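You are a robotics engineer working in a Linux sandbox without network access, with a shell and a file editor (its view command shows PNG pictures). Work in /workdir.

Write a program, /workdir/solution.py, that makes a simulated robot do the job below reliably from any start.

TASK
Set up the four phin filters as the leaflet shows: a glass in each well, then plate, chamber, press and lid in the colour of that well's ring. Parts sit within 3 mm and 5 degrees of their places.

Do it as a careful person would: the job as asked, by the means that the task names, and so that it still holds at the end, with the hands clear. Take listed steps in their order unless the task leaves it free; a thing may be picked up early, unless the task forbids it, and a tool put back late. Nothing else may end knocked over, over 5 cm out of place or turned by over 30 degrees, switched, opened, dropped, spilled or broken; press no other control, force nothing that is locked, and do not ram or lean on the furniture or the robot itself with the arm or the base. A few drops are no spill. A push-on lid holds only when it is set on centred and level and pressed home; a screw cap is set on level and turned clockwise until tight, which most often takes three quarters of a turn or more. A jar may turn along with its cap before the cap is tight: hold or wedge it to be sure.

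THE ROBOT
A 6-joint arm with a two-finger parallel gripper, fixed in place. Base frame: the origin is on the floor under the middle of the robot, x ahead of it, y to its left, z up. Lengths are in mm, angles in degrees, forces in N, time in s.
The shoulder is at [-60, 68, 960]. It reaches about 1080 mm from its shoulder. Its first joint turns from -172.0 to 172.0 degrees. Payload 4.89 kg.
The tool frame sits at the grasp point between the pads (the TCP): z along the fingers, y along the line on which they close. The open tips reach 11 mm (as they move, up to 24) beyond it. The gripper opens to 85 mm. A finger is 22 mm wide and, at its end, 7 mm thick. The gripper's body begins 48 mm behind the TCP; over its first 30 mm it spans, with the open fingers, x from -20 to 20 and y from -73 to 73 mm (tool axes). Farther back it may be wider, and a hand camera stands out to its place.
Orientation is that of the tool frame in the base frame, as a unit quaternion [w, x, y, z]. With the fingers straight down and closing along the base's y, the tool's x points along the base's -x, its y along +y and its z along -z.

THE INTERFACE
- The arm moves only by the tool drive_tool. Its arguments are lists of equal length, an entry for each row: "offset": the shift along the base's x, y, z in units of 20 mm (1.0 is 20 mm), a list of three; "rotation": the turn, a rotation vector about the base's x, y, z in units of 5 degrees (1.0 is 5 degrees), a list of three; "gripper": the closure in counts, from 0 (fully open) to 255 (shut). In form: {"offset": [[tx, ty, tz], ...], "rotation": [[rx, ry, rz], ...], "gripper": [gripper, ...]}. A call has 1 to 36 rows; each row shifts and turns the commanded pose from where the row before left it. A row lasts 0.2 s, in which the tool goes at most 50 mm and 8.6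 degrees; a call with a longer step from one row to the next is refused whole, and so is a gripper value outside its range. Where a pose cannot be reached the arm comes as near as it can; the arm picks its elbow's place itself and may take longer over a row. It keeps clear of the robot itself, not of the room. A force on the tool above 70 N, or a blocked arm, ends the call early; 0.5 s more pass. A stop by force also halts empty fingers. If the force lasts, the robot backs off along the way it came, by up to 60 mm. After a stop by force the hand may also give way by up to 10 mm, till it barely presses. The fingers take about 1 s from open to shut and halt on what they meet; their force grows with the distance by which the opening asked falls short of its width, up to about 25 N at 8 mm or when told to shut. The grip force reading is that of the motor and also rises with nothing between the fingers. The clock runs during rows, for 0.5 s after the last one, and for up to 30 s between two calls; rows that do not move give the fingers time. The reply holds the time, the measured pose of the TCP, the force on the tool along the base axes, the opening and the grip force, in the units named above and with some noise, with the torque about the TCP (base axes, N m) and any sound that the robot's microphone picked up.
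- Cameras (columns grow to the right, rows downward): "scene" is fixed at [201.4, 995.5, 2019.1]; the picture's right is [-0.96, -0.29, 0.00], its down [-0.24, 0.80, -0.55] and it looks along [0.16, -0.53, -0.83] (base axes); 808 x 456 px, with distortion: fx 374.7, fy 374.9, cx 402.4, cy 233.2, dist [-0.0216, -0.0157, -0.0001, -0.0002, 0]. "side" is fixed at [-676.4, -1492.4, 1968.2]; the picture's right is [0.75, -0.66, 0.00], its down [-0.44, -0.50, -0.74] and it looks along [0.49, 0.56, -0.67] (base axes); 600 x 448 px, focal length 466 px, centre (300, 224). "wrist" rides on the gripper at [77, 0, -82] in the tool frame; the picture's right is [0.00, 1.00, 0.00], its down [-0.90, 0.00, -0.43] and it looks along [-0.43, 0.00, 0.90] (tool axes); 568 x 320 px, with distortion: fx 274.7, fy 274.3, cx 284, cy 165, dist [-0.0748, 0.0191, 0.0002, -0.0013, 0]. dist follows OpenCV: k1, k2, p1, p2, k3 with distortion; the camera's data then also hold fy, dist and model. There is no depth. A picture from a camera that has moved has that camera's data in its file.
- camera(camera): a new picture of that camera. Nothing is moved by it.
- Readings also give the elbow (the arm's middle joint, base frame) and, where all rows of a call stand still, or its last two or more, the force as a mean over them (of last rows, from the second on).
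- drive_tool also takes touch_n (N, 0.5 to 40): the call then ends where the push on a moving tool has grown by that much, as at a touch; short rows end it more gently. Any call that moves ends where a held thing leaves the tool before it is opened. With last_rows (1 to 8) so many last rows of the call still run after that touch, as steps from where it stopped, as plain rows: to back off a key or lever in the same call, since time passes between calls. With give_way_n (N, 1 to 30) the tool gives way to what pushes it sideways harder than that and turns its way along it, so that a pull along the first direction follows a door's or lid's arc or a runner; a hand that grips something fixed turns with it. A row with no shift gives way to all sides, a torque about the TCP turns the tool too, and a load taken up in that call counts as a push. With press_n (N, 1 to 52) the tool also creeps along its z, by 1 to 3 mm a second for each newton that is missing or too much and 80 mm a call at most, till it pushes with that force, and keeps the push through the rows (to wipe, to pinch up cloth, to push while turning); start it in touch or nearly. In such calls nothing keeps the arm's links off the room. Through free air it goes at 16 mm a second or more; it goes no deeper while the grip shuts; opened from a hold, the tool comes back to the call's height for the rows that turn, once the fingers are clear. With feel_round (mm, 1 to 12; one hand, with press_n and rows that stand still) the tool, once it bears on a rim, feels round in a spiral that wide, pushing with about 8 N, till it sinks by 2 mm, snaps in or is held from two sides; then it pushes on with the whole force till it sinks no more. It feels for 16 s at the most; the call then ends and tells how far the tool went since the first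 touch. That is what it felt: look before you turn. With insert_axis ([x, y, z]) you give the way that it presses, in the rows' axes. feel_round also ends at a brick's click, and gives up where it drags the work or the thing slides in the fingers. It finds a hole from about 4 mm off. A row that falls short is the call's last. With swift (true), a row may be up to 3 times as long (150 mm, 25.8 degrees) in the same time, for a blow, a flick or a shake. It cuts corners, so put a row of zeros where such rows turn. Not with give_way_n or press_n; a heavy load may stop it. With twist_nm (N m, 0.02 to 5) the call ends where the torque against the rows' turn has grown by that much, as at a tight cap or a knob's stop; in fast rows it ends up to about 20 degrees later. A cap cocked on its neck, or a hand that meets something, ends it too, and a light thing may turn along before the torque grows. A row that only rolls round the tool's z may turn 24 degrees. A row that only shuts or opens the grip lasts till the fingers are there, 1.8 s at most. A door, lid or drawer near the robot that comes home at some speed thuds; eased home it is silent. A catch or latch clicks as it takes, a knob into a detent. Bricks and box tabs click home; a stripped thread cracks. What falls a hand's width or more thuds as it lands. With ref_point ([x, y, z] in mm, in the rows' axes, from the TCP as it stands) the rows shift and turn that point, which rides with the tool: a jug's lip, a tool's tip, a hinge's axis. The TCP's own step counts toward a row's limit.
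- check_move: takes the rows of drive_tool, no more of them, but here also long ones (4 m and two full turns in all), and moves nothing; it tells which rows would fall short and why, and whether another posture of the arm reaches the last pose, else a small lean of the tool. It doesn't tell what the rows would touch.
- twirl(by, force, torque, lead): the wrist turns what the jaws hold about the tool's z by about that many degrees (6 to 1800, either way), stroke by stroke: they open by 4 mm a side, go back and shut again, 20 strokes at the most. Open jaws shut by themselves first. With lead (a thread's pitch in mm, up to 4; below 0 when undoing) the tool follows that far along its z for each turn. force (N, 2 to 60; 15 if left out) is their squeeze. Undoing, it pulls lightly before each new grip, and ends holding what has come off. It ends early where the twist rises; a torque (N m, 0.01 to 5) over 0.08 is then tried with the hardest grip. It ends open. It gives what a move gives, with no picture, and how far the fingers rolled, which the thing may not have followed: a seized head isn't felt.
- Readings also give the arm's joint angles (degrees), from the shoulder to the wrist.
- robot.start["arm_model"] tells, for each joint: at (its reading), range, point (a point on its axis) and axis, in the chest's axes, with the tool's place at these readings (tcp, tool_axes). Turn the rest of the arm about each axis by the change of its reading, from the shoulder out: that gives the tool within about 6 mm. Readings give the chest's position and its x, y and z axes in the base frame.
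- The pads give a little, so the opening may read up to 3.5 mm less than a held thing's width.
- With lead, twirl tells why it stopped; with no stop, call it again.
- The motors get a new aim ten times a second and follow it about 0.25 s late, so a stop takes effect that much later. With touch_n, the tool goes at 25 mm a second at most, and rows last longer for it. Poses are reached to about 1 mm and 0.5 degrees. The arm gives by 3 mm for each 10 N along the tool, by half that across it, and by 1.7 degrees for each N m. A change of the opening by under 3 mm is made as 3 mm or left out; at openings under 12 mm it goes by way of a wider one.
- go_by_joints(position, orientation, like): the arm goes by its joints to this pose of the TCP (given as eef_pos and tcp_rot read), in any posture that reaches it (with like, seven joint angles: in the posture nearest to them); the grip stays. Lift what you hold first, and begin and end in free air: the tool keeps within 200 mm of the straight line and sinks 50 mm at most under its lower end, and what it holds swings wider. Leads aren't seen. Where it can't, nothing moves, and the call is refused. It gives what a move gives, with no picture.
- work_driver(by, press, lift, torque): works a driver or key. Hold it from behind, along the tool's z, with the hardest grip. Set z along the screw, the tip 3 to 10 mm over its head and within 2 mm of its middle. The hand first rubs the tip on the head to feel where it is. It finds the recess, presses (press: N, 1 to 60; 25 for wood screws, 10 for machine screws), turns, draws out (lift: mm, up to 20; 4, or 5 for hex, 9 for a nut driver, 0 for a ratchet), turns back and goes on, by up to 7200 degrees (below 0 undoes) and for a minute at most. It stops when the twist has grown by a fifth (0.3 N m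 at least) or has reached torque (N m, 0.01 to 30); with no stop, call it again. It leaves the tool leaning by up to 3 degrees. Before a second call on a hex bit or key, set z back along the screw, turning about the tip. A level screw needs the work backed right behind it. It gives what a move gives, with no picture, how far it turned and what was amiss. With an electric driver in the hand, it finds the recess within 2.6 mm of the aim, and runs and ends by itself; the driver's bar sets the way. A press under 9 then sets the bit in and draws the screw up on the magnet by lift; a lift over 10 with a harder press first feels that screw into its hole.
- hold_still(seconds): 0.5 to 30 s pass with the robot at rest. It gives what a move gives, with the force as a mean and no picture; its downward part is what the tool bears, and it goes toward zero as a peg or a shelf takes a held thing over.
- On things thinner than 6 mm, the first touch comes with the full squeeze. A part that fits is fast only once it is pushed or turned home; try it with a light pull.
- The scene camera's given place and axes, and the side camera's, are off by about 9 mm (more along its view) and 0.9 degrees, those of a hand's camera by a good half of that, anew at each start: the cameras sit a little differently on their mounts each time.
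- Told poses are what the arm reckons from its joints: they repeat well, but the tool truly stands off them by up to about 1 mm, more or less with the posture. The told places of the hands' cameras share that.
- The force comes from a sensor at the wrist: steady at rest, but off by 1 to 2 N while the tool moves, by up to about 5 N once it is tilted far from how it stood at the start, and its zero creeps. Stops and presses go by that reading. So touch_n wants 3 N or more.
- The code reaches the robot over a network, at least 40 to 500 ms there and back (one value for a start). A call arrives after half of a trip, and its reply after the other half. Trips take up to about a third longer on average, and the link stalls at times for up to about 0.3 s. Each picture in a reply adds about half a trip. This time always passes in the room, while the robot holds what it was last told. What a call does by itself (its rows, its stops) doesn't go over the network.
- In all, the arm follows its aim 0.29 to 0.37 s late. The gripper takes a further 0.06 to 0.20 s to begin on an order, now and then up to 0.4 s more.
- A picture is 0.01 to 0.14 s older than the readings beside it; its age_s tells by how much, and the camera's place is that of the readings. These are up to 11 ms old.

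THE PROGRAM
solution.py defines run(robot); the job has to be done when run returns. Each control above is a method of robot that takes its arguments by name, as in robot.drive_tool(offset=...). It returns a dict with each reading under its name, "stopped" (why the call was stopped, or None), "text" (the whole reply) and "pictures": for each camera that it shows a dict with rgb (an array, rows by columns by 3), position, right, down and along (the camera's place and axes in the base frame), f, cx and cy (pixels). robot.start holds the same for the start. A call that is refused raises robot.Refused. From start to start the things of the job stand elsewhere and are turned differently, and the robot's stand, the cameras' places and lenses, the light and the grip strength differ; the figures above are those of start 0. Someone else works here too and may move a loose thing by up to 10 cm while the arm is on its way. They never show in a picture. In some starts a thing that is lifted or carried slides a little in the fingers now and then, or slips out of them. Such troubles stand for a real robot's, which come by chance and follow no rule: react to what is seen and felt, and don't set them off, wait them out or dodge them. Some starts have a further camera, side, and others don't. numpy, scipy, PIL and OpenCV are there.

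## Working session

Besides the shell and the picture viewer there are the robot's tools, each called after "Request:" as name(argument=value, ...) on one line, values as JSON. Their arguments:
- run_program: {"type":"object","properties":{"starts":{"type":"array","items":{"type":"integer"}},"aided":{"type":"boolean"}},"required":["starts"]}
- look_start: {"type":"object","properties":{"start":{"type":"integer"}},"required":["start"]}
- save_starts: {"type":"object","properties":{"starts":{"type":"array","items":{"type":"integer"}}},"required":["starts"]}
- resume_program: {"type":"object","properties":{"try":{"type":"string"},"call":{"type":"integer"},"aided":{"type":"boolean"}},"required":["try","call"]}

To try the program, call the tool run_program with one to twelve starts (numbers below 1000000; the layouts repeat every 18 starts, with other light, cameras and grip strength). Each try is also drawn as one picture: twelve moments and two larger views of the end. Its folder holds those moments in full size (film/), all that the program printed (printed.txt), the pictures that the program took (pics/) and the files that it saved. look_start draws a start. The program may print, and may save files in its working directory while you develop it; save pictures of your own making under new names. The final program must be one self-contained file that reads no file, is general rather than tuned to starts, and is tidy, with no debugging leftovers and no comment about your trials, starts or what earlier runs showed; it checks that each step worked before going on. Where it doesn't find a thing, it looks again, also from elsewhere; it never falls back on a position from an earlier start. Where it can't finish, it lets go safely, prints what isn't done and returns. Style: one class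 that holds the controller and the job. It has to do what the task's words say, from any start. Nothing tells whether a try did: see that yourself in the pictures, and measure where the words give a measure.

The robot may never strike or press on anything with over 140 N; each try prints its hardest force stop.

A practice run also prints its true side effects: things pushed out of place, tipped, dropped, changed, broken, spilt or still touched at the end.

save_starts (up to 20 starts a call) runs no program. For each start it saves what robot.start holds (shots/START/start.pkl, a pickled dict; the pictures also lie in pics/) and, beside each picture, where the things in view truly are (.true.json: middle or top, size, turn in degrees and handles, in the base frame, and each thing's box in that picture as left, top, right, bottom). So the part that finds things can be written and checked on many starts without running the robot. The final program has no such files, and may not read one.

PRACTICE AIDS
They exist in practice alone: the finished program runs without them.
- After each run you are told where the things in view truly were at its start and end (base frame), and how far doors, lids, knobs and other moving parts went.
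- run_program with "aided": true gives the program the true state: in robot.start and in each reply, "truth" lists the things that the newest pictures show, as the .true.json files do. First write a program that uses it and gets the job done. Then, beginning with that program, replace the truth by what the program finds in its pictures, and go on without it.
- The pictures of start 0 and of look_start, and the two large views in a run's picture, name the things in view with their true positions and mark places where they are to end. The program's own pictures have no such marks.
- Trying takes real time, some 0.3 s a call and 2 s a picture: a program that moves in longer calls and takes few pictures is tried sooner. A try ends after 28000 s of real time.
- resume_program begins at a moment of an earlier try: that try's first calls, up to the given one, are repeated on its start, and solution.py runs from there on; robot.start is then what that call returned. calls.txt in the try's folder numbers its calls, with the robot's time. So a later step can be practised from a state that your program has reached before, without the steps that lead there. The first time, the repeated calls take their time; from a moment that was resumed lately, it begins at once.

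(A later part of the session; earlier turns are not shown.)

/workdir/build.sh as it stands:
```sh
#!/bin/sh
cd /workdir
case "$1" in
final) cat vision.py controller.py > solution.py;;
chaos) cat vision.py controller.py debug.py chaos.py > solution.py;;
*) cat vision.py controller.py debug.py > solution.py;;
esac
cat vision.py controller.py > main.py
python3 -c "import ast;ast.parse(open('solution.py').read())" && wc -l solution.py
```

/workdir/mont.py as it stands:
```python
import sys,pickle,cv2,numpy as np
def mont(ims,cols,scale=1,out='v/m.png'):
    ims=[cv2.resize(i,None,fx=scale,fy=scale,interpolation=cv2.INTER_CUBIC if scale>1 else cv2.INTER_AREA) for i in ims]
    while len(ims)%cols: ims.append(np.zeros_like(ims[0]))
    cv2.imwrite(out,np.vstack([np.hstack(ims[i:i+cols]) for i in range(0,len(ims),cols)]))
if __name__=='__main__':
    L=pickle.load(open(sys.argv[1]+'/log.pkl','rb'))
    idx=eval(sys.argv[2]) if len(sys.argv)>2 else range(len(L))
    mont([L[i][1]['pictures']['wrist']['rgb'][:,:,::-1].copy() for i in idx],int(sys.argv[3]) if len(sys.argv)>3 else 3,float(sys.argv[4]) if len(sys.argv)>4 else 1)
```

Request:
run_program(starts=[200,201,202,203,204,205,206,207,208,209,210,211])

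```text
start 200: the program ran to its end; ended at 1103 s after 480 calls; force stops 0; side effects: none; picture: runs/018_start200/film.png
truly, at the start (base frame, mm): phin carrier middle [524.0, 370.0, 743.0], turned -94.0 degrees; phin glass middle [608.0, 166.0, 772.0], turned -93.0 degrees; red phin plate middle [614.0, 691.0, 743.0], turned -91.0 degrees; red phin chamber middle [455.0, 76.0, 761.0], turned -93.0 degrees; red phin press middle [537.0, 543.0, 755.0], turned -91.0 degrees; red phin lid middle [394.0, 744.0, 746.0], turned -91.0 degrees; phin glass middle [603.0, 68.0, 772.0], turned -93.0 degrees; gold phin plate middle [612.0, 591.0, 743.0], turned -91.0 degrees; gold phin chamber middle [531.0, 121.0, 761.0], turned -93.0 degrees; gold phin press middle [540.0, 643.0, 755.0], turned -91.0 degrees; gold phin lid middle [379.0, 31.0, 746.0], turned -93.0 degrees; phin glass middle [598.0, -29.0, 772.0], turned -93.0 degrees; blue phin plate middle [466.0, 595.0, 743.0], turned -91.0 degrees; blue phin chamber middle [450.0, -22.0, 761.0], turned -93.0 degrees; blue phin press middle [392.0, 646.0, 755.0], turned -91.0 degrees; blue phin lid middle [384.0, 129.0, 746.0], turned -93.0 degrees
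truly, at the end (base frame, mm): phin carrier middle [524.0, 370.0, 743.0], turned -94.0 degrees; phin glass middle [475.0, 426.0, 780.0], turned -77.0 degrees; red phin plate middle [580.0, 419.0, 819.0], turned -103.0 degrees; red phin chamber middle [580.0, 419.0, 846.0], turned -65.0 degrees; red phin press middle [580.0, 419.0, 843.0], turned -63.0 degrees; red phin lid middle [579.0, 419.0, 879.0], turned -123.0 degrees; phin glass middle [580.0, 419.0, 780.0], turned -84.0 degrees; gold phin plate middle [572.0, 314.0, 819.0], turned -110.0 degrees; gold phin chamber middle [572.0, 313.0, 846.0], turned -73.0 degrees; gold phin press middle [571.0, 313.0, 843.0], turned -105.0 degrees; gold phin lid middle [572.0, 314.0, 879.0], turned -72.0 degrees; phin glass middle [572.0, 314.0, 780.0], turned -61.0 degrees; blue phin plate middle [476.0, 426.0, 819.0], turned -106.0 degrees; blue phin chamber middle [476.0, 426.0, 846.0], turned -47.0 degrees; blue phin press middle [476.0, 426.0, 843.0], turned -106.0 degrees; blue phin lid middle [476.0, 426.0, 879.0], turned -67.0 degrees

start 201: the program ran to its end; ended at 1059 s after 516 calls; force stops 0; side effects: none; picture: runs/018_start201/film.png
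truly, at the start (base frame, mm): phin carrier middle [531.0, 466.0, 743.0], turned -93.0 degrees; phin glass middle [618.0, 270.0, 772.0], turned -89.0 degrees; red phin plate middle [630.0, 786.0, 743.0], turned -96.0 degrees; red phin chamber middle [473.0, 169.0, 761.0], turned -89.0 degrees; red phin press middle [543.0, 643.0, 755.0], turned -96.0 degrees; red phin lid middle [415.0, 855.0, 746.0], turned -96.0 degrees; phin glass middle [621.0, 172.0, 772.0], turned -89.0 degrees; gold phin plate middle [620.0, 686.0, 743.0], turned -96.0 degrees; gold phin chamber middle [545.0, 219.0, 761.0], turned -89.0 degrees; gold phin press middle [552.0, 743.0, 755.0], turned -96.0 degrees; gold phin lid middle [400.0, 118.0, 746.0], turned -89.0 degrees; phin glass middle [623.0, 74.0, 772.0], turned -89.0 degrees; blue phin plate middle [475.0, 700.0, 743.0], turned -96.0 degrees; blue phin chamber middle [475.0, 71.0, 761.0], turned -89.0 degrees; blue phin press middle [405.0, 757.0, 755.0], turned -96.0 degrees; blue phin lid middle [397.0, 216.0, 746.0], turned -89.0 degrees
truly, at the end (base frame, mm): phin carrier middle [531.0, 466.0, 743.0], turned -93.0 degrees; phin glass middle [481.0, 520.0, 780.0], turned -77.0 degrees; red phin plate middle [585.0, 514.0, 819.0], turned -111.0 degrees; red phin chamber middle [586.0, 515.0, 846.0], turned -64.0 degrees; red phin press middle [586.0, 515.0, 843.0], turned -71.0 degrees; red phin lid middle [585.0, 514.0, 879.0], turned -121.0 degrees; phin glass middle [585.0, 515.0, 780.0], turned -74.0 degrees; gold phin plate middle [580.0, 410.0, 819.0], turned -107.0 degrees; gold phin chamber middle [580.0, 411.0, 846.0], turned -70.0 degrees; gold phin press middle [579.0, 411.0, 843.0], turned -118.0 degrees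; gold phin lid middle [579.0, 410.0, 879.0], turned -71.0 degrees; phin glass middle [580.0, 410.0, 780.0], turned -63.0 degrees; blue phin plate middle [482.0, 520.0, 819.0], turned -104.0 degrees; blue phin chamber middle [482.0, 520.0, 846.0], turned -48.0 degrees; blue phin press middle [481.0, 521.0, 843.0], turned -115.0 degrees; blue phin lid middle [481.0, 520.0, 879.0], turned -67.0 degrees

start 202: the program ran to its end; ended at 1189 s after 593 calls; force stops 0; side effects: none; picture: runs/018_start202/film.png
truly, at the start (base frame, mm): phin carrier middle [583.0, 429.0, 743.0], turned -87.0 degrees; phin glass middle [671.0, 227.0, 772.0], turned -91.0 degrees; red phin plate middle [658.0, 745.0, 743.0], turned -95.0 degrees; red phin chamber middle [520.0, 133.0, 761.0], turned -91.0 degrees; red phin press middle [573.0, 601.0, 755.0], turned -95.0 degrees; red phin lid middle [441.0, 810.0, 746.0], turned -95.0 degrees; phin glass middle [668.0, 129.0, 772.0], turned -91.0 degrees; gold phin plate middle [650.0, 646.0, 743.0], turned -95.0 degrees; gold phin chamber middle [596.0, 180.0, 761.0], turned -91.0 degrees; gold phin press middle [581.0, 701.0, 755.0], turned -95.0 degrees; gold phin lid middle [445.0, 86.0, 746.0], turned -91.0 degrees; phin glass middle [666.0, 31.0, 772.0], turned -91.0 degrees; blue phin plate middle [504.0, 657.0, 743.0], turned -95.0 degrees; blue phin chamber middle [518.0, 35.0, 761.0], turned -91.0 degrees; blue phin press middle [433.0, 713.0, 755.0], turned -95.0 degrees; blue phin lid middle [448.0, 184.0, 746.0], turned -91.0 degrees
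truly, at the end (base frame, mm): phin carrier middle [583.0, 429.0, 743.0], turned -87.0 degrees; phin glass middle [528.0, 478.0, 780.0], turned -75.0 degrees; red phin plate middle [632.0, 484.0, 819.0], turned -104.0 degrees; red phin chamber middle [632.0, 484.0, 846.0], turned -71.0 degrees; red phin press middle [632.0, 485.0, 843.0], turned -67.0 degrees; red phin lid middle [631.0, 484.0, 879.0], turned -119.0 degrees; phin glass middle [534.0, 374.0, 780.0], turned -72.0 degrees; gold phin plate middle [638.0, 380.0, 819.0], turned -111.0 degrees; gold phin chamber middle [638.0, 380.0, 846.0], turned -78.0 degrees; gold phin press middle [637.0, 380.0, 843.0], turned -111.0 degrees; gold phin lid middle [638.0, 380.0, 879.0], turned -70.0 degrees; phin glass middle [637.0, 379.0, 780.0], turned -57.0 degrees; blue phin plate middle [528.0, 479.0, 819.0], turned -109.0 degrees; blue phin chamber middle [528.0, 478.0, 846.0], turned -46.0 degrees; blue phin press middle [528.0, 479.0, 843.0], turned -110.0 degrees; blue phin lid middle [528.0, 478.0, 879.0], turned -76.0 degrees

start 203: the program ran to its end; ended at 914 s after 480 calls; force stops 0; side effects: none; picture: runs/018_start203/film.png
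truly, at the start (base frame, mm): phin carrier middle [559.0, 362.0, 743.0], turned 88.0 degrees; phin glass middle [675.0, 176.0, 772.0], turned -93.0 degrees; red phin plate middle [675.0, 680.0, 743.0], turned -97.0 degrees; red phin chamber middle [522.0, 86.0, 761.0], turned -93.0 degrees; red phin press middle [585.0, 540.0, 755.0], turned -97.0 degrees; red phin lid middle [461.0, 753.0, 746.0], turned -97.0 degrees; phin glass middle [670.0, 78.0, 772.0], turned -93.0 degrees; gold phin plate middle [663.0, 581.0, 743.0], turned -97.0 degrees; gold phin chamber middle [599.0, 131.0, 761.0], turned -93.0 degrees; gold phin press middle [597.0, 639.0, 755.0], turned -97.0 degrees; gold phin lid middle [446.0, 41.0, 746.0], turned -93.0 degrees; phin glass middle [665.0, -20.0, 772.0], turned -93.0 degrees; blue phin plate middle [518.0, 598.0, 743.0], turned -97.0 degrees; blue phin chamber middle [517.0, -12.0, 761.0], turned -93.0 degrees; blue phin press middle [450.0, 656.0, 755.0], turned -97.0 degrees; blue phin lid middle [451.0, 139.0, 746.0], turned -93.0 degrees
truly, at the end (base frame, mm): phin carrier middle [559.0, 362.0, 743.0], turned 88.0 degrees; phin glass middle [508.0, 415.0, 780.0], turned -81.0 degrees; red phin plate middle [505.0, 312.0, 819.0], turned -111.0 degrees; red phin chamber middle [505.0, 311.0, 846.0], turned -68.0 degrees; red phin press middle [505.0, 311.0, 843.0], turned -82.0 degrees; red phin lid middle [505.0, 311.0, 879.0], turned -122.0 degrees; phin glass middle [611.0, 412.0, 780.0], turned -86.0 degrees; gold phin plate middle [508.0, 415.0, 819.0], turned -93.0 degrees; gold phin chamber middle [508.0, 415.0, 846.0], turned -60.0 degrees; gold phin press middle [508.0, 414.0, 843.0], turned -103.0 degrees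; gold phin lid middle [508.0, 415.0, 879.0], turned -60.0 degrees; phin glass middle [610.0, 309.0, 780.0], turned -64.0 degrees; blue phin plate middle [609.0, 309.0, 819.0], turned -118.0 degrees; blue phin chamber middle [609.0, 308.0, 846.0], turned -64.0 degrees; blue phin press middle [610.0, 307.0, 843.0], turned -127.0 degrees; blue phin lid middle [609.0, 308.0, 879.0], turned -84.0 degrees

start 204: the program ran to its end; ended at 1017 s after 517 calls; force stops 0; side effects: none; picture: runs/018_start204/film.png
truly, at the start (base frame, mm): phin carrier middle [623.0, 410.0, 743.0], turned 97.0 degrees; phin glass middle [657.0, 222.0, 772.0], turned -90.0 degrees; red phin plate middle [663.0, 750.0, 743.0], turned -90.0 degrees; red phin chamber middle [510.0, 124.0, 761.0], turned -90.0 degrees; red phin press middle [590.0, 600.0, 755.0], turned -90.0 degrees; red phin lid middle [442.0, 798.0, 746.0], turned -90.0 degrees; phin glass middle [658.0, 124.0, 772.0], turned -90.0 degrees; gold phin plate middle [663.0, 650.0, 743.0], turned -90.0 degrees; gold phin chamber middle [583.0, 173.0, 761.0], turned -90.0 degrees; gold phin press middle [589.0, 728.0, 755.0], turned 89.0 degrees; gold phin lid middle [436.0, 75.0, 746.0], turned -90.0 degrees; phin glass middle [658.0, 26.0, 772.0], turned -90.0 degrees; blue phin plate middle [517.0, 650.0, 743.0], turned -90.0 degrees; blue phin chamber middle [510.0, 26.0, 761.0], turned -90.0 degrees; blue phin press middle [442.0, 700.0, 755.0], turned -90.0 degrees; blue phin lid middle [435.0, 173.0, 746.0], turned -90.0 degrees
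truly, at the end (base frame, mm): phin carrier middle [623.0, 410.0, 743.0], turned 97.0 degrees; phin glass middle [565.0, 455.0, 780.0], turned -86.0 degrees; red phin plate middle [577.0, 352.0, 819.0], turned -66.0 degrees; red phin chamber middle [577.0, 352.0, 846.0], turned -75.0 degrees; red phin press middle [577.0, 352.0, 843.0], turned -98.0 degrees; red phin lid middle [577.0, 352.0, 879.0], turned -116.0 degrees; phin glass middle [668.0, 468.0, 780.0], turned -82.0 degrees; gold phin plate middle [565.0, 455.0, 819.0], turned -97.0 degrees; gold phin chamber middle [565.0, 456.0, 846.0], turned -63.0 degrees; gold phin press middle [564.0, 456.0, 843.0], turned 82.0 degrees; gold phin lid middle [565.0, 455.0, 879.0], turned -59.0 degrees; phin glass middle [577.0, 352.0, 780.0], turned -52.0 degrees; blue phin plate middle [681.0, 365.0, 819.0], turned -109.0 degrees; blue phin chamber middle [681.0, 364.0, 846.0], turned -55.0 degrees; blue phin press middle [681.0, 364.0, 843.0], turned -119.0 degrees; blue phin lid middle [680.0, 364.0, 879.0], turned -79.0 degrees

start 205: the program ran to its end; ended at 1004 s after 525 calls; force stops 0; side effects: none; picture: runs/018_start205/film.png
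truly, at the start (base frame, mm): phin carrier middle [598.0, 432.0, 743.0], turned -89.0 degrees; phin glass middle [650.0, 242.0, 772.0], turned -81.0 degrees; red phin plate middle [663.0, 750.0, 743.0], turned -90.0 degrees; red phin chamber middle [519.0, 121.0, 761.0], turned -81.0 degrees; red phin press middle [590.0, 600.0, 755.0], turned -90.0 degrees; red phin lid middle [442.0, 798.0, 746.0], turned -90.0 degrees; phin glass middle [665.0, 145.0, 772.0], turned -81.0 degrees; gold phin plate middle [663.0, 650.0, 743.0], turned -90.0 degrees; gold phin chamber middle [584.0, 182.0, 761.0], turned -81.0 degrees; gold phin press middle [590.0, 700.0, 755.0], turned -90.0 degrees; gold phin lid middle [454.0, 61.0, 746.0], turned -81.0 degrees; phin glass middle [681.0, 48.0, 772.0], turned -81.0 degrees; blue phin plate middle [517.0, 650.0, 743.0], turned -90.0 degrees; blue phin chamber middle [535.0, 25.0, 761.0], turned -81.0 degrees; blue phin press middle [442.0, 700.0, 755.0], turned -90.0 degrees; blue phin lid middle [438.0, 158.0, 746.0], turned -81.0 degrees
truly, at the end (base frame, mm): phin carrier middle [598.0, 432.0, 743.0], turned -89.0 degrees; phin glass middle [545.0, 484.0, 780.0], turned -76.0 degrees; red phin plate middle [649.0, 485.0, 819.0], turned -60.0 degrees; red phin chamber middle [649.0, 484.0, 846.0], turned -52.0 degrees; red phin press middle [650.0, 484.0, 843.0], turned -70.0 degrees; red phin lid middle [648.0, 485.0, 879.0], turned -116.0 degrees; phin glass middle [648.0, 485.0, 780.0], turned -81.0 degrees; gold phin plate middle [650.0, 380.0, 819.0], turned -107.0 degrees; gold phin chamber middle [650.0, 381.0, 846.0], turned -68.0 degrees; gold phin press middle [649.0, 381.0, 843.0], turned -107.0 degrees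; gold phin lid middle [649.0, 380.0, 879.0], turned -62.0 degrees; phin glass middle [546.0, 379.0, 780.0], turned -39.0 degrees; blue phin plate middle [545.0, 483.0, 819.0], turned -94.0 degrees; blue phin chamber middle [545.0, 483.0, 846.0], turned -36.0 degrees; blue phin press middle [545.0, 484.0, 843.0], turned -106.0 degrees; blue phin lid middle [544.0, 483.0, 879.0], turned -56.0 degrees

start 206: the program ran to its end; ended at 1006 s after 494 calls; force stops 0; side effects: none; picture: runs/018_start206/film.png
truly, at the start (base frame, mm): phin carrier middle [540.0, 510.0, 743.0], turned 7.0 degrees; phin glass middle [617.0, 328.0, 772.0], turned -90.0 degrees; red phin plate middle [618.0, 833.0, 743.0], turned -95.0 degrees; red phin chamber middle [469.0, 230.0, 761.0], turned -90.0 degrees; red phin press middle [533.0, 689.0, 755.0], turned -95.0 degrees; red phin lid middle [401.0, 898.0, 746.0], turned -95.0 degrees; phin glass middle [617.0, 230.0, 772.0], turned -90.0 degrees; gold phin plate middle [610.0, 733.0, 743.0], turned -95.0 degrees; gold phin chamber middle [543.0, 279.0, 761.0], turned -90.0 degrees; gold phin press middle [541.0, 789.0, 755.0], turned -95.0 degrees; gold phin lid middle [395.0, 181.0, 746.0], turned -90.0 degrees; phin glass middle [617.0, 132.0, 772.0], turned -90.0 degrees; blue phin plate middle [465.0, 744.0, 743.0], turned -95.0 degrees; blue phin chamber middle [469.0, 132.0, 761.0], turned -90.0 degrees; blue phin press middle [394.0, 800.0, 755.0], turned -95.0 degrees; blue phin lid middle [395.0, 279.0, 746.0], turned -90.0 degrees
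truly, at the end (base frame, mm): phin carrier middle [540.0, 510.0, 743.0], turned 7.0 degrees; phin glass middle [482.0, 555.0, 780.0], turned -77.0 degrees; red phin plate middle [482.0, 555.0, 819.0], turned -102.0 degrees; red phin chamber middle [482.0, 555.0, 846.0], turned -68.0 degrees; red phin press middle [481.0, 555.0, 843.0], turned -72.0 degrees; red phin lid middle [482.0, 555.0, 879.0], turned -132.0 degrees; phin glass middle [585.0, 568.0, 780.0], turned -73.0 degrees; gold phin plate middle [585.0, 567.0, 819.0], turned -97.0 degrees; gold phin chamber middle [585.0, 568.0, 846.0], turned -72.0 degrees; gold phin press middle [585.0, 567.0, 843.0], turned -108.0 degrees; gold phin lid middle [585.0, 567.0, 879.0], turned -73.0 degrees; phin glass middle [494.0, 452.0, 780.0], turned -55.0 degrees; blue phin plate middle [494.0, 451.0, 819.0], turned -108.0 degrees; blue phin chamber middle [494.0, 451.0, 846.0], turned -64.0 degrees; blue phin press middle [494.0, 451.0, 843.0], turned -118.0 degrees; blue phin lid middle [494.0, 451.0, 879.0], turned -85.0 degrees

start 207: the program ran to its end; ended at 1102 s after 521 calls; force stops 0; side effects: none; picture: runs/018_start207/film.png
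truly, at the start (base frame, mm): phin carrier middle [577.0, 461.0, 743.0], turned 174.0 degrees; phin glass middle [656.0, 283.0, 772.0], turned -90.0 degrees; red phin plate middle [661.0, 788.0, 743.0], turned -96.0 degrees; red phin chamber middle [508.0, 186.0, 761.0], turned -90.0 degrees; red phin press middle [572.0, 647.0, 755.0], turned -96.0 degrees; red phin lid middle [446.0, 860.0, 746.0], turned -96.0 degrees; phin glass middle [656.0, 185.0, 772.0], turned -90.0 degrees; gold phin plate middle [650.0, 689.0, 743.0], turned -96.0 degrees; gold phin chamber middle [582.0, 234.0, 761.0], turned -90.0 degrees; gold phin press middle [583.0, 746.0, 755.0], turned -96.0 degrees; gold phin lid middle [434.0, 137.0, 746.0], turned -90.0 degrees; phin glass middle [656.0, 87.0, 772.0], turned -90.0 degrees; blue phin plate middle [505.0, 704.0, 743.0], turned -96.0 degrees; blue phin chamber middle [508.0, 88.0, 761.0], turned -90.0 degrees; blue phin press middle [436.0, 762.0, 755.0], turned -96.0 degrees; blue phin lid middle [434.0, 235.0, 746.0], turned -90.0 degrees
truly, at the end (base frame, mm): phin carrier middle [577.0, 461.0, 743.0], turned 174.0 degrees; phin glass middle [531.0, 518.0, 780.0], turned -73.0 degrees; red phin plate middle [624.0, 403.0, 819.0], turned -120.0 degrees; red phin chamber middle [624.0, 404.0, 846.0], turned -75.0 degrees; red phin press middle [624.0, 404.0, 843.0], turned -91.0 degrees; red phin lid middle [623.0, 403.0, 879.0], turned -130.0 degrees; phin glass middle [634.0, 508.0, 780.0], turned -79.0 degrees; gold phin plate middle [521.0, 414.0, 819.0], turned -98.0 degrees; gold phin chamber middle [520.0, 415.0, 846.0], turned -67.0 degrees; gold phin press middle [520.0, 414.0, 843.0], turned -121.0 degrees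; gold phin lid middle [520.0, 414.0, 879.0], turned -65.0 degrees; phin glass middle [623.0, 404.0, 780.0], turned -65.0 degrees; blue phin plate middle [634.0, 507.0, 819.0], turned -104.0 degrees; blue phin chamber middle [634.0, 508.0, 846.0], turned -59.0 degrees; blue phin press middle [634.0, 508.0, 843.0], turned -115.0 degrees; blue phin lid middle [634.0, 507.0, 879.0], turned -79.0 degrees

start 208: the program ran to its end; ended at 1028 s after 478 calls; force stops 0; side effects: none; picture: runs/018_start208/film.png
truly, at the start (base frame, mm): phin carrier middle [507.0, 421.0, 743.0], turned -86.0 degrees; phin glass middle [605.0, 228.0, 772.0], turned -93.0 degrees; red phin plate middle [595.0, 754.0, 743.0], turned -86.0 degrees; red phin chamber middle [452.0, 139.0, 761.0], turned -93.0 degrees; red phin press middle [531.0, 600.0, 755.0], turned -86.0 degrees; red phin lid middle [371.0, 788.0, 746.0], turned -86.0 degrees; phin glass middle [599.0, 130.0, 772.0], turned -93.0 degrees; gold phin plate middle [601.0, 654.0, 743.0], turned -86.0 degrees; gold phin chamber middle [528.0, 183.0, 761.0], turned -93.0 degrees; gold phin press middle [525.0, 700.0, 755.0], turned -86.0 degrees; gold phin lid middle [375.0, 94.0, 746.0], turned -93.0 degrees; phin glass middle [594.0, 32.0, 772.0], turned -93.0 degrees; blue phin plate middle [455.0, 645.0, 743.0], turned -86.0 degrees; blue phin chamber middle [446.0, 41.0, 761.0], turned -93.0 degrees; blue phin press middle [377.0, 690.0, 755.0], turned -86.0 degrees; blue phin lid middle [381.0, 192.0, 746.0], turned -93.0 degrees
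truly, at the end (base frame, mm): phin carrier middle [507.0, 421.0, 743.0], turned -86.0 degrees; phin glass middle [451.0, 469.0, 780.0], turned -73.0 degrees; red phin plate middle [555.0, 477.0, 819.0], turned -92.0 degrees; red phin chamber middle [555.0, 477.0, 846.0], turned -70.0 degrees; red phin press middle [555.0, 476.0, 843.0], turned -63.0 degrees; red phin lid middle [555.0, 476.0, 879.0], turned -113.0 degrees; phin glass middle [554.0, 477.0, 780.0], turned -79.0 degrees; gold phin plate middle [563.0, 373.0, 819.0], turned -100.0 degrees; gold phin chamber middle [563.0, 374.0, 846.0], turned -76.0 degrees; gold phin press middle [562.0, 373.0, 843.0], turned -110.0 degrees; gold phin lid middle [563.0, 373.0, 879.0], turned -76.0 degrees; phin glass middle [459.0, 365.0, 780.0], turned -51.0 degrees; blue phin plate middle [451.0, 469.0, 819.0], turned -96.0 degrees; blue phin chamber middle [452.0, 469.0, 846.0], turned -53.0 degrees; blue phin press middle [451.0, 469.0, 843.0], turned -107.0 degrees; blue phin lid middle [451.0, 469.0, 879.0], turned -74.0 degrees

start 209: the program ran to its end; ended at 999 s after 494 calls; force stops 0; side effects: none; picture: runs/018_start209/film.png
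truly, at the start (base frame, mm): phin carrier middle [650.0, 399.0, 743.0], turned -88.0 degrees; phin glass middle [695.0, 229.0, 772.0], turned -88.0 degrees; red phin plate middle [704.0, 752.0, 743.0], turned -87.0 degrees; red phin chamber middle [551.0, 125.0, 761.0], turned -88.0 degrees; red phin press middle [639.0, 599.0, 755.0], turned -87.0 degrees; red phin lid middle [481.0, 789.0, 746.0], turned -87.0 degrees; phin glass middle [699.0, 131.0, 772.0], turned -88.0 degrees; gold phin plate middle [709.0, 652.0, 743.0], turned -87.0 degrees; gold phin chamber middle [623.0, 177.0, 761.0], turned -88.0 degrees; gold phin press middle [634.0, 699.0, 755.0], turned -87.0 degrees; gold phin lid middle [479.0, 73.0, 746.0], turned -88.0 degrees; phin glass middle [703.0, 33.0, 772.0], turned -88.0 degrees; blue phin plate middle [563.0, 645.0, 743.0], turned -87.0 degrees; blue phin chamber middle [555.0, 27.0, 761.0], turned -88.0 degrees; blue phin press middle [486.0, 692.0, 755.0], turned -87.0 degrees; blue phin lid middle [475.0, 171.0, 746.0], turned -88.0 degrees
truly, at the end (base frame, mm): phin carrier middle [650.0, 399.0, 743.0], turned -88.0 degrees; phin glass middle [595.0, 450.0, 780.0], turned -87.0 degrees; red phin plate middle [700.0, 453.0, 819.0], turned -112.0 degrees; red phin chamber middle [700.0, 454.0, 846.0], turned -63.0 degrees; red phin lid middle [699.0, 453.0, 879.0], turned -111.0 degrees; phin glass middle [700.0, 454.0, 780.0], turned -93.0 degrees; gold phin plate middle [703.0, 350.0, 819.0], turned -109.0 degrees; gold phin chamber middle [703.0, 349.0, 846.0], turned -79.0 degrees; gold phin lid middle [703.0, 349.0, 879.0], turned -73.0 degrees; phin glass middle [600.0, 345.0, 780.0], turned -50.0 degrees; blue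 phin plate middle [596.0, 449.0, 819.0], turned -96.0 degrees; blue phin chamber middle [596.0, 450.0, 846.0], turned -48.0 degrees; blue phin lid middle [596.0, 449.0, 879.0], turned -67.0 degrees; phin glass middle [703.0, 350.0, 780.0], turned -69.0 degrees; green phin plate middle [599.0, 345.0, 819.0], turned -114.0 degrees; green phin chamber middle [600.0, 345.0, 846.0], turned -75.0 degrees

start 210: the program ran to its end; ended at 1102 s after 529 calls; force stops 0; side effects: none; picture: runs/018_start210/film.png
truly, at the start (base frame, mm): phin carrier middle [603.0, 419.0, 743.0], turned -7.0 degrees; phin glass middle [719.0, 235.0, 772.0], turned -92.0 degrees; red phin plate middle [711.0, 752.0, 743.0], turned -88.0 degrees; red phin chamber middle [567.0, 143.0, 761.0], turned -92.0 degrees; red phin press middle [642.0, 600.0, 755.0], turned -88.0 degrees; red phin lid middle [488.0, 793.0, 746.0], turned -88.0 degrees; phin glass middle [715.0, 137.0, 772.0], turned -92.0 degrees; gold phin plate middle [714.0, 652.0, 743.0], turned -88.0 degrees; gold phin chamber middle [643.0, 189.0, 761.0], turned -92.0 degrees; gold phin press middle [639.0, 700.0, 755.0], turned -88.0 degrees; gold phin lid middle [492.0, 96.0, 746.0], turned -92.0 degrees; phin glass middle [712.0, 39.0, 772.0], turned -92.0 degrees; blue phin plate middle [568.0, 648.0, 743.0], turned -88.0 degrees; blue phin chamber middle [564.0, 45.0, 761.0], turned -92.0 degrees; blue phin press middle [491.0, 695.0, 755.0], turned -88.0 degrees; blue phin lid middle [495.0, 194.0, 746.0], turned -92.0 degrees
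truly, at the end (base frame, mm): phin carrier middle [603.0, 419.0, 743.0], turned -7.0 degrees; phin glass middle [557.0, 477.0, 780.0], turned -78.0 degrees; red phin plate middle [557.0, 477.0, 819.0], turned -105.0 degrees; red phin chamber middle [557.0, 477.0, 846.0], turned -68.0 degrees; red phin press middle [557.0, 476.0, 843.0], turned -95.0 degrees; red phin lid middle [557.0, 476.0, 879.0], turned -104.0 degrees; phin glass middle [545.0, 374.0, 780.0], turned -72.0 degrees; gold phin plate middle [661.0, 464.0, 819.0], turned -91.0 degrees; gold phin chamber middle [661.0, 465.0, 846.0], turned -74.0 degrees; gold phin press middle [660.0, 464.0, 843.0], turned -100.0 degrees; gold phin lid middle [661.0, 464.0, 879.0], turned -64.0 degrees; phin glass middle [660.0, 465.0, 780.0], turned -54.0 degrees; blue phin plate middle [545.0, 373.0, 819.0], turned -100.0 degrees; blue phin chamber middle [545.0, 373.0, 846.0], turned -54.0 degrees; blue phin press middle [545.0, 373.0, 843.0], turned -110.0 degrees; blue phin lid middle [544.0, 373.0, 879.0], turned -75.0 degrees

start 211: the program ran to its end; ended at 1062 s after 523 calls; force stops 0; side effects: none; picture: runs/018_start211/film.png
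truly, at the start (base frame, mm): phin carrier middle [686.0, 366.0, 743.0], turned -172.0 degrees; phin glass middle [767.0, 178.0, 772.0], turned -90.0 degrees; red phin plate middle [758.0, 692.0, 743.0], turned -90.0 degrees; red phin chamber middle [619.0, 54.0, 761.0], turned 179.0 degrees; red phin press middle [685.0, 542.0, 755.0], turned -90.0 degrees; red phin lid middle [537.0, 740.0, 746.0], turned -90.0 degrees; phin glass middle [767.0, 80.0, 772.0], turned -90.0 degrees; gold phin plate middle [758.0, 592.0, 743.0], turned -90.0 degrees; gold phin chamber middle [693.0, 129.0, 761.0], turned -90.0 degrees; gold phin press middle [685.0, 642.0, 755.0], turned -90.0 degrees; gold phin lid middle [545.0, 31.0, 746.0], turned -90.0 degrees; phin glass middle [767.0, -18.0, 772.0], turned -90.0 degrees; blue phin plate middle [612.0, 592.0, 743.0], turned -90.0 degrees; blue phin chamber middle [619.0, -18.0, 761.0], turned -90.0 degrees; blue phin press middle [537.0, 642.0, 755.0], turned -90.0 degrees; blue phin lid middle [545.0, 129.0, 746.0], turned -90.0 degrees
truly, at the end (base frame, mm): phin carrier middle [686.0, 366.0, 743.0], turned -172.0 degrees; phin glass middle [627.0, 410.0, 780.0], turned -93.0 degrees; red phin plate middle [746.0, 322.0, 819.0], turned -125.0 degrees; red phin chamber middle [745.0, 322.0, 846.0], turned -163.0 degrees; red phin press middle [745.0, 321.0, 843.0], turned -81.0 degrees; red phin lid middle [745.0, 321.0, 879.0], turned -125.0 degrees; phin glass middle [730.0, 424.0, 780.0], turned -88.0 degrees; gold phin plate middle [643.0, 307.0, 819.0], turned -103.0 degrees; gold phin chamber middle [642.0, 307.0, 846.0], turned -72.0 degrees; gold phin press middle [642.0, 306.0, 843.0], turned -112.0 degrees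; gold phin lid middle [642.0, 306.0, 879.0], turned -62.0 degrees; phin glass middle [642.0, 307.0, 780.0], turned -63.0 degrees; blue phin plate middle [729.0, 424.0, 819.0], turned -107.0 degrees; blue phin chamber middle [730.0, 424.0, 846.0], turned -8.0 degrees; blue phin press middle [730.0, 425.0, 843.0], turned -108.0 degrees; blue phin lid middle [730.0, 424.0, 879.0], turned -69.0 degrees
```

```bash
cd /workdir && wc -c runs/018_*/printed.txt; head -12 runs/018_start202/calls.txt | cut -c1-220; for d in runs/018_*; do echo $d $(ls $d/pics | grep -c 'wrist.*png') $(grep -ci "left the tool\|slip\|heard\|thud" $d/calls.txt); done; ls runs/018_start202/film runs/018_start202/pics | head -40; diff runs/018_start202/solution.py solution.py && echo same
```

```text
0 runs/018_start200/printed.txt
0 runs/018_start201/printed.txt
0 runs/018_start202/printed.txt
0 runs/018_start203/printed.txt
0 runs/018_start204/printed.txt
0 runs/018_start205/printed.txt
0 runs/018_start206/printed.txt
0 runs/018_start207/printed.txt
0 runs/018_start208/printed.txt
0 runs/018_start209/printed.txt
0 runs/018_start210/printed.txt
0 runs/018_start211/printed.txt
0 total
1 1.3 s drive_tool
2 5.9 s drive_tool
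3 6.0 s camera
4 11.7 s drive_tool
5 11.8 s camera
6 15.9 s drive_tool
7 16.0 s camera
8 20.0 s drive_tool
9 20.2 s camera
10 27.9 s drive_tool
11 28.0 s camera
12 32.3 s drive_tool
runs/018_start200 120 0
runs/018_start201 126 0
runs/018_start202 150 0
runs/018_start203 120 0
runs/018_start204 127 0
runs/018_start205 133 0
runs/018_start206 122 0
runs/018_start207 132 0
runs/018_start208 119 0
runs/018_start209 121 0
runs/018_start210 133 0
runs/018_start211 133 0
runs/018_start202/film:
00_0s.png
01_45s.png
02_83s.png
03_126s.png
04_181s.png
05_261s.png
06_423s.png
07_587s.png
08_771s.png
09_902s.png
10_1058s.png
11_1189s.png

runs/018_start202/pics:
000_scene.json
000_scene.png
000_side.json
000_side.png
000_wrist.json
000_wrist.png
004_wrist.json
004_wrist.png
007_wrist.json
007_wrist.png
009_wrist.json
009_wrist.png
012_wrist.json
012_wrist.png
015_wrist.json
015_wrist.png
017_wrist.json
017_wrist.png
020_wrist.json
020_wrist.png
022_wrist.json
022_wrist.png
025_wrist.json
025_wrist.png
028_wrist.json
same
```

View /workdir/runs/018_start202/film.png

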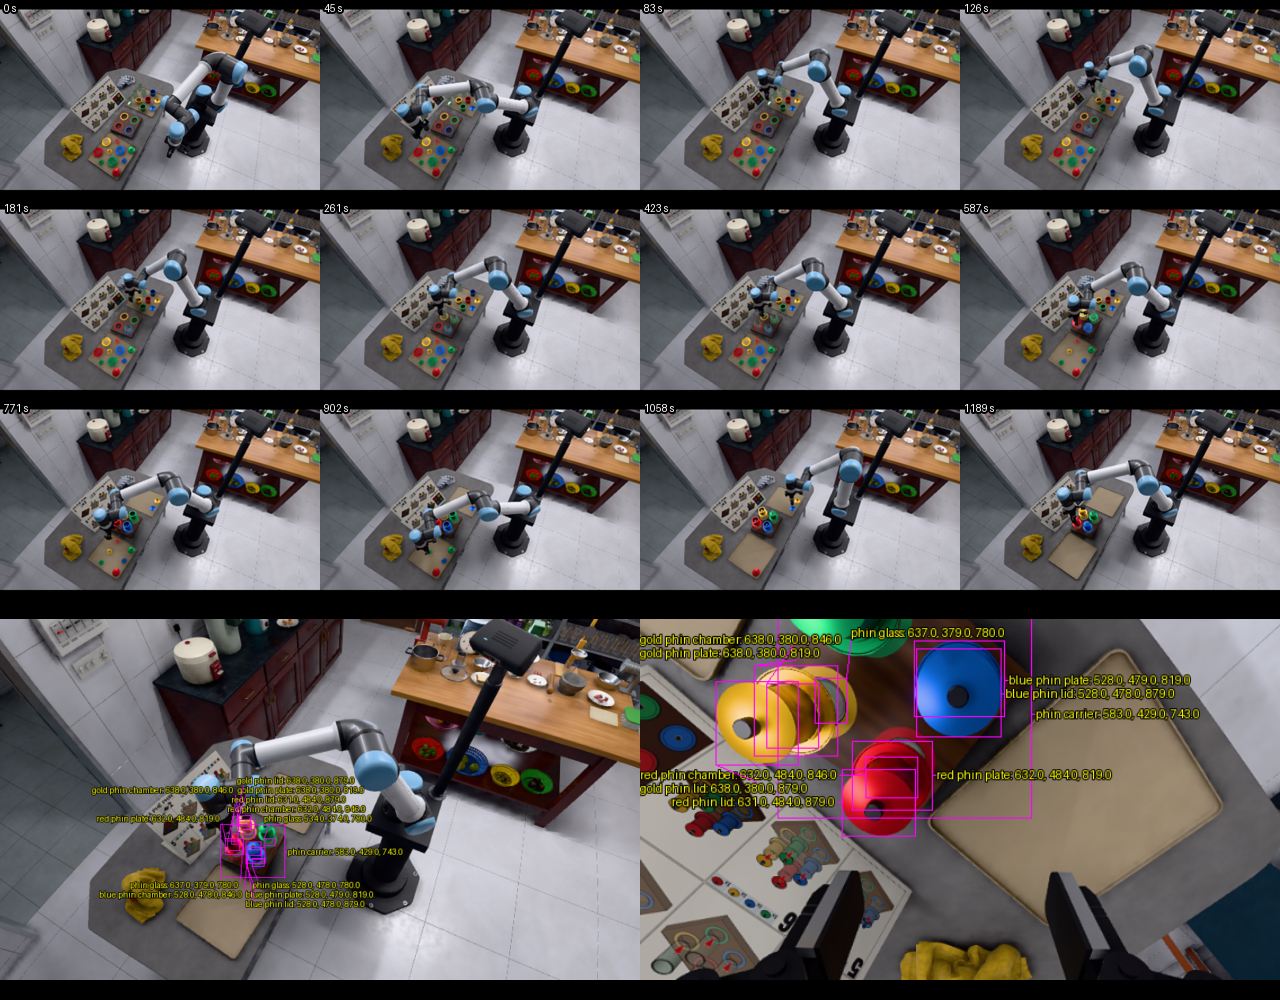

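```bash
cd /workdir && cat > t27.py <<'EOF'
import glob,cv2,sys,json,numpy as np
from mont import mont
def pics(s): return sorted(glob.glob(f'runs/018_start{s}/pics/*_wrist.png'))
if __name__=='__main__':
    ims=[]
    for s in range(200,212):
        im=cv2.imread(pics(s)[-2]); cv2.putText(im,str(s),(5,20),0,.7,(255,255,255),2); ims.append(im)
    mont(ims,3,.9)
EOF
python3 t27.py; cp v/m.png v/ends.png; cat runs/018_start202/pics/020_wrist.json
python3 - <<'EOF'
import sys; sys.path.insert(0,'/workdir')
from t27 import *
ims=[]
for i,f in enumerate(pics(202)[12:84]):
    im=cv2.imread(f); cv2.putText(im,str(i+12),(5,45),0,1.6,(255,255,255),4); ims.append(im)
mont(ims,8,.36)
EOF
```

```text
{"position": [549.9, 293.1, 992.6], "right": [-0.1554, 0.9878, 0.0029], "down": [0.9622, 0.1508, 0.2267], "along": [0.2235, 0.038, -0.974], "f": 274.7, "cx": 284.0, "cy": 165.0, "fy": 274.3, "dist": [-0.0748, 0.0191, 0.0002, -0.0013, 0], "model": "radial", "age_s": 0.029}
```

View /workdir/v/ends.png

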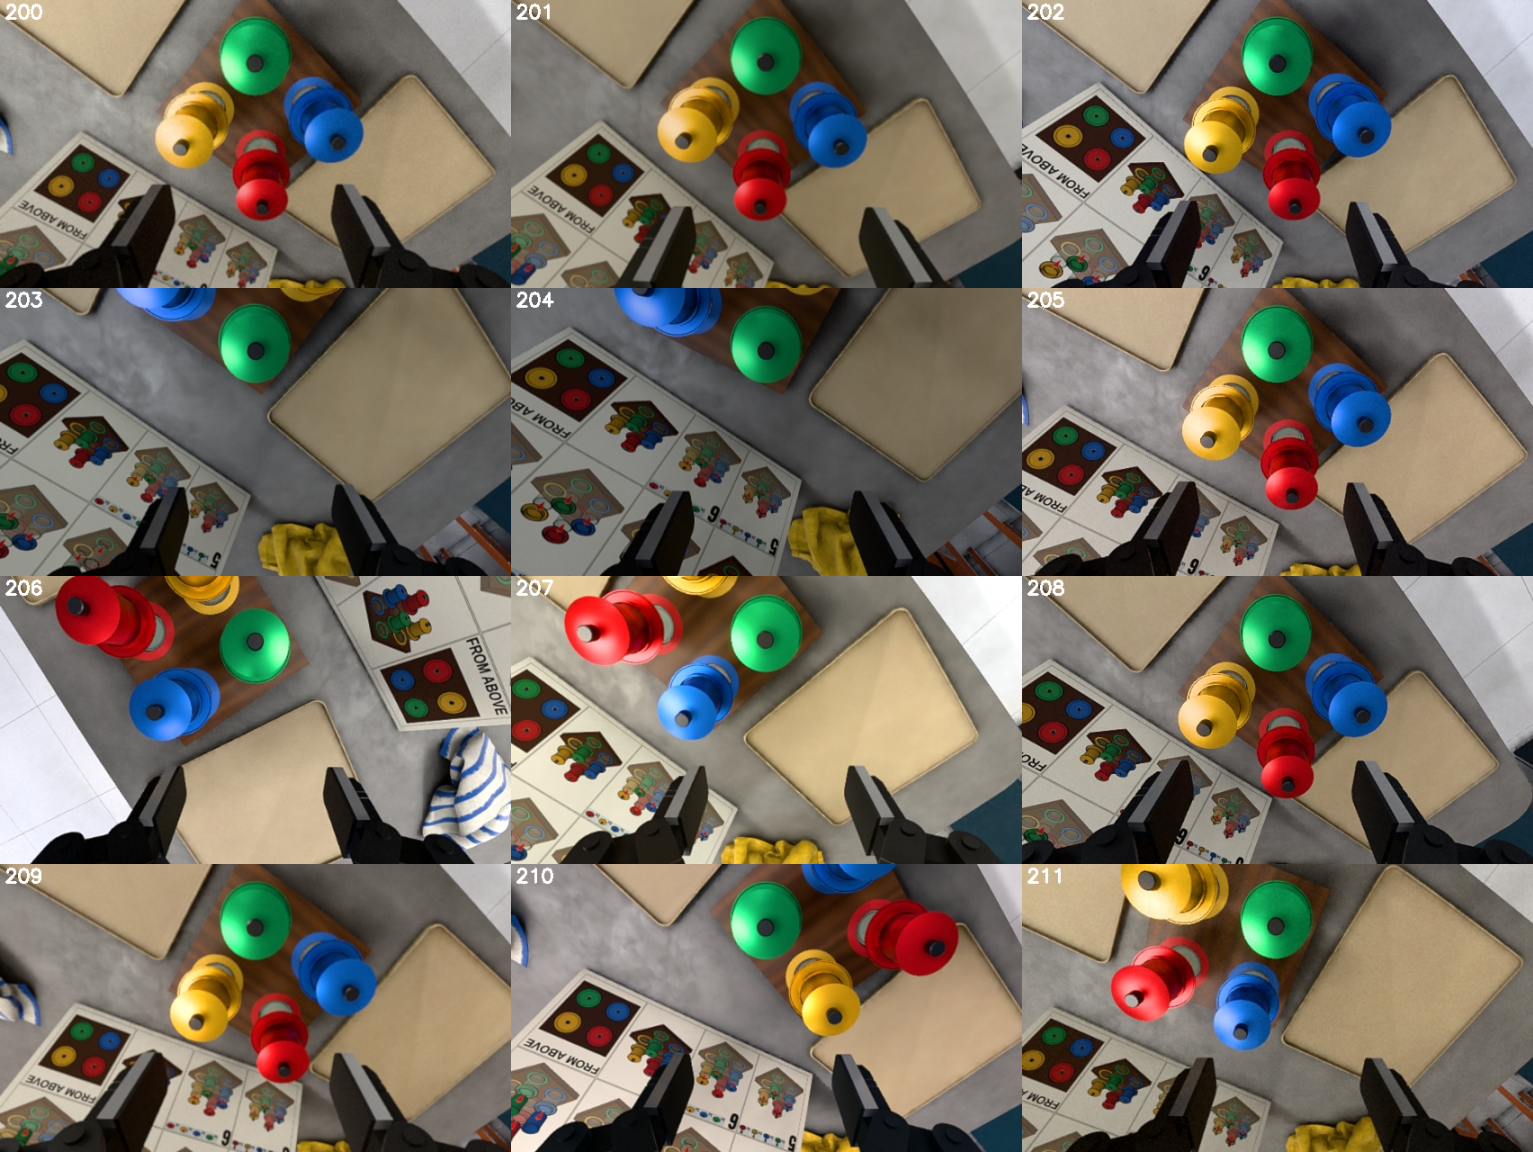

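View /workdir/v/m.png

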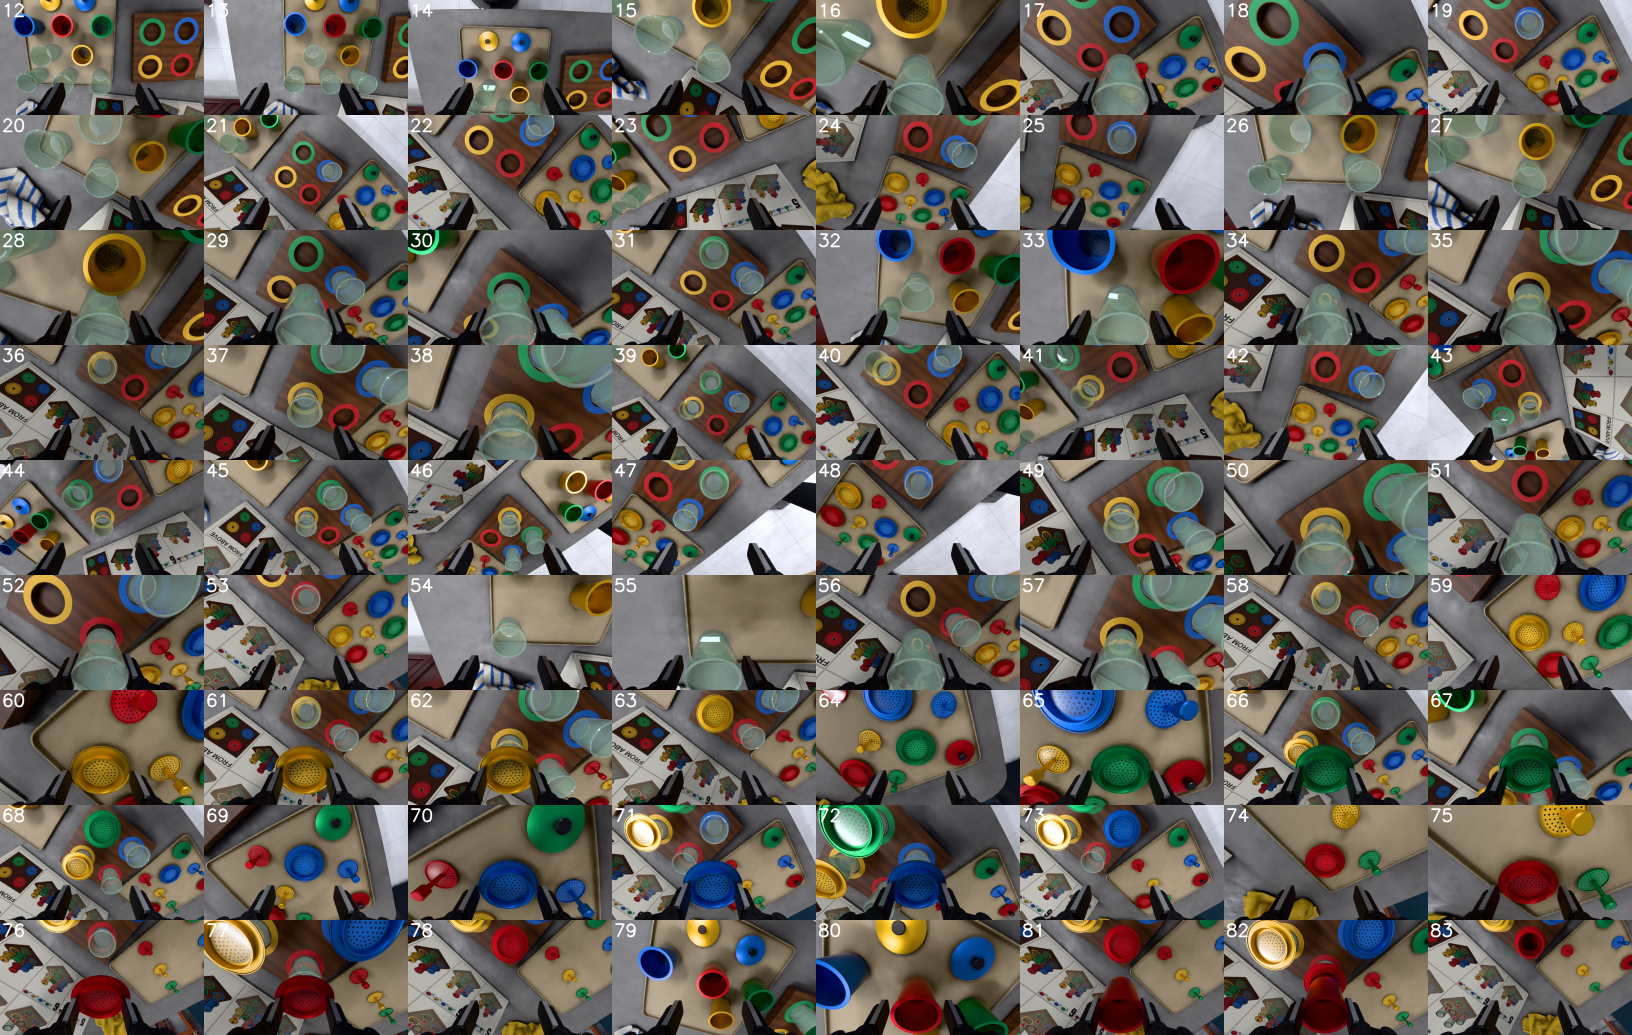

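```bash
cd /workdir && cp solution.py final_018.py && ./build.sh && ls runs/018_start202/pics/*_wrist.png | sed -n '20,23p;38,41p' && sed -n 50,68p runs/018_start202/calls.txt
```

```text
1328 solution.py
runs/018_start202/pics/068_wrist.png
runs/018_start202/pics/072_wrist.png
runs/018_start202/pics/082_wrist.png
runs/018_start202/pics/084_wrist.png
runs/018_start202/pics/149_wrist.png
runs/018_start202/pics/155_wrist.png
runs/018_start202/pics/163_wrist.png
runs/018_start202/pics/165_wrist.png
50 120.0 s drive_tool
51 120.1 s camera
52 121.3 s drive_tool
53 126.1 s drive_tool
54 126.2 s camera
55 128.9 s drive_tool
56 130.4 s drive_tool
57 131.6 s drive_tool
58 134.2 s drive_tool
59 136.9 s drive_tool
60 138.2 s drive_tool
61 142.4 s drive_tool
62 142.5 s camera
63 146.6 s drive_tool
64 146.7 s camera
65 150.8 s drive_tool
66 150.9 s camera
67 156.8 s drive_tool
68 156.9 s camera
```

Request:
run_program(starts=[202])

```text
start 202: the program ran to its end; ended at 984 s after 496 calls; force stops 0; side effects: none; picture: runs/019_start202/film.png
truly, at the start (base frame, mm): phin carrier middle [583.0, 429.0, 743.0], turned -87.0 degrees; phin glass middle [671.0, 227.0, 772.0], turned -91.0 degrees; red phin plate middle [658.0, 745.0, 743.0], turned -95.0 degrees; red phin chamber middle [520.0, 133.0, 761.0], turned -91.0 degrees; red phin press middle [573.0, 601.0, 755.0], turned -95.0 degrees; red phin lid middle [441.0, 810.0, 746.0], turned -95.0 degrees; phin glass middle [668.0, 129.0, 772.0], turned -91.0 degrees; gold phin plate middle [650.0, 646.0, 743.0], turned -95.0 degrees; gold phin chamber middle [596.0, 180.0, 761.0], turned -91.0 degrees; gold phin press middle [581.0, 701.0, 755.0], turned -95.0 degrees; gold phin lid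 middle [445.0, 86.0, 746.0], turned -91.0 degrees; phin glass middle [666.0, 31.0, 772.0], turned -91.0 degrees; blue phin plate middle [504.0, 657.0, 743.0], turned -95.0 degrees; blue phin chamber middle [518.0, 35.0, 761.0], turned -91.0 degrees; blue phin press middle [433.0, 713.0, 755.0], turned -95.0 degrees; blue phin lid middle [448.0, 184.0, 746.0], turned -91.0 degrees
truly, at the end (base frame, mm): phin carrier middle [583.0, 429.0, 743.0], turned -87.0 degrees; phin glass middle [528.0, 478.0, 780.0], turned -108.0 degrees; red phin plate middle [632.0, 485.0, 819.0], turned -103.0 degrees; red phin chamber middle [632.0, 484.0, 846.0], turned -70.0 degrees; red phin press middle [632.0, 484.0, 843.0], turned -74.0 degrees; red phin lid middle [632.0, 484.0, 879.0], turned -115.0 degrees; phin glass middle [632.0, 484.0, 780.0], turned -81.0 degrees; gold phin plate middle [638.0, 379.0, 819.0], turned -111.0 degrees; gold phin chamber middle [638.0, 380.0, 846.0], turned -78.0 degrees; gold phin press middle [638.0, 380.0, 843.0], turned -111.0 degrees; gold phin lid middle [638.0, 380.0, 879.0], turned -68.0 degrees; phin glass middle [534.0, 374.0, 780.0], turned -52.0 degrees; blue phin plate middle [527.0, 478.0, 819.0], turned -109.0 degrees; blue phin chamber middle [528.0, 478.0, 846.0], turned -46.0 degrees; blue phin press middle [527.0, 479.0, 843.0], turned -109.0 degrees; blue phin lid middle [528.0, 477.0, 879.0], turned -77.0 degrees
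layers [5, 5, 5, 5] sim 984 real 380 pics 121
```

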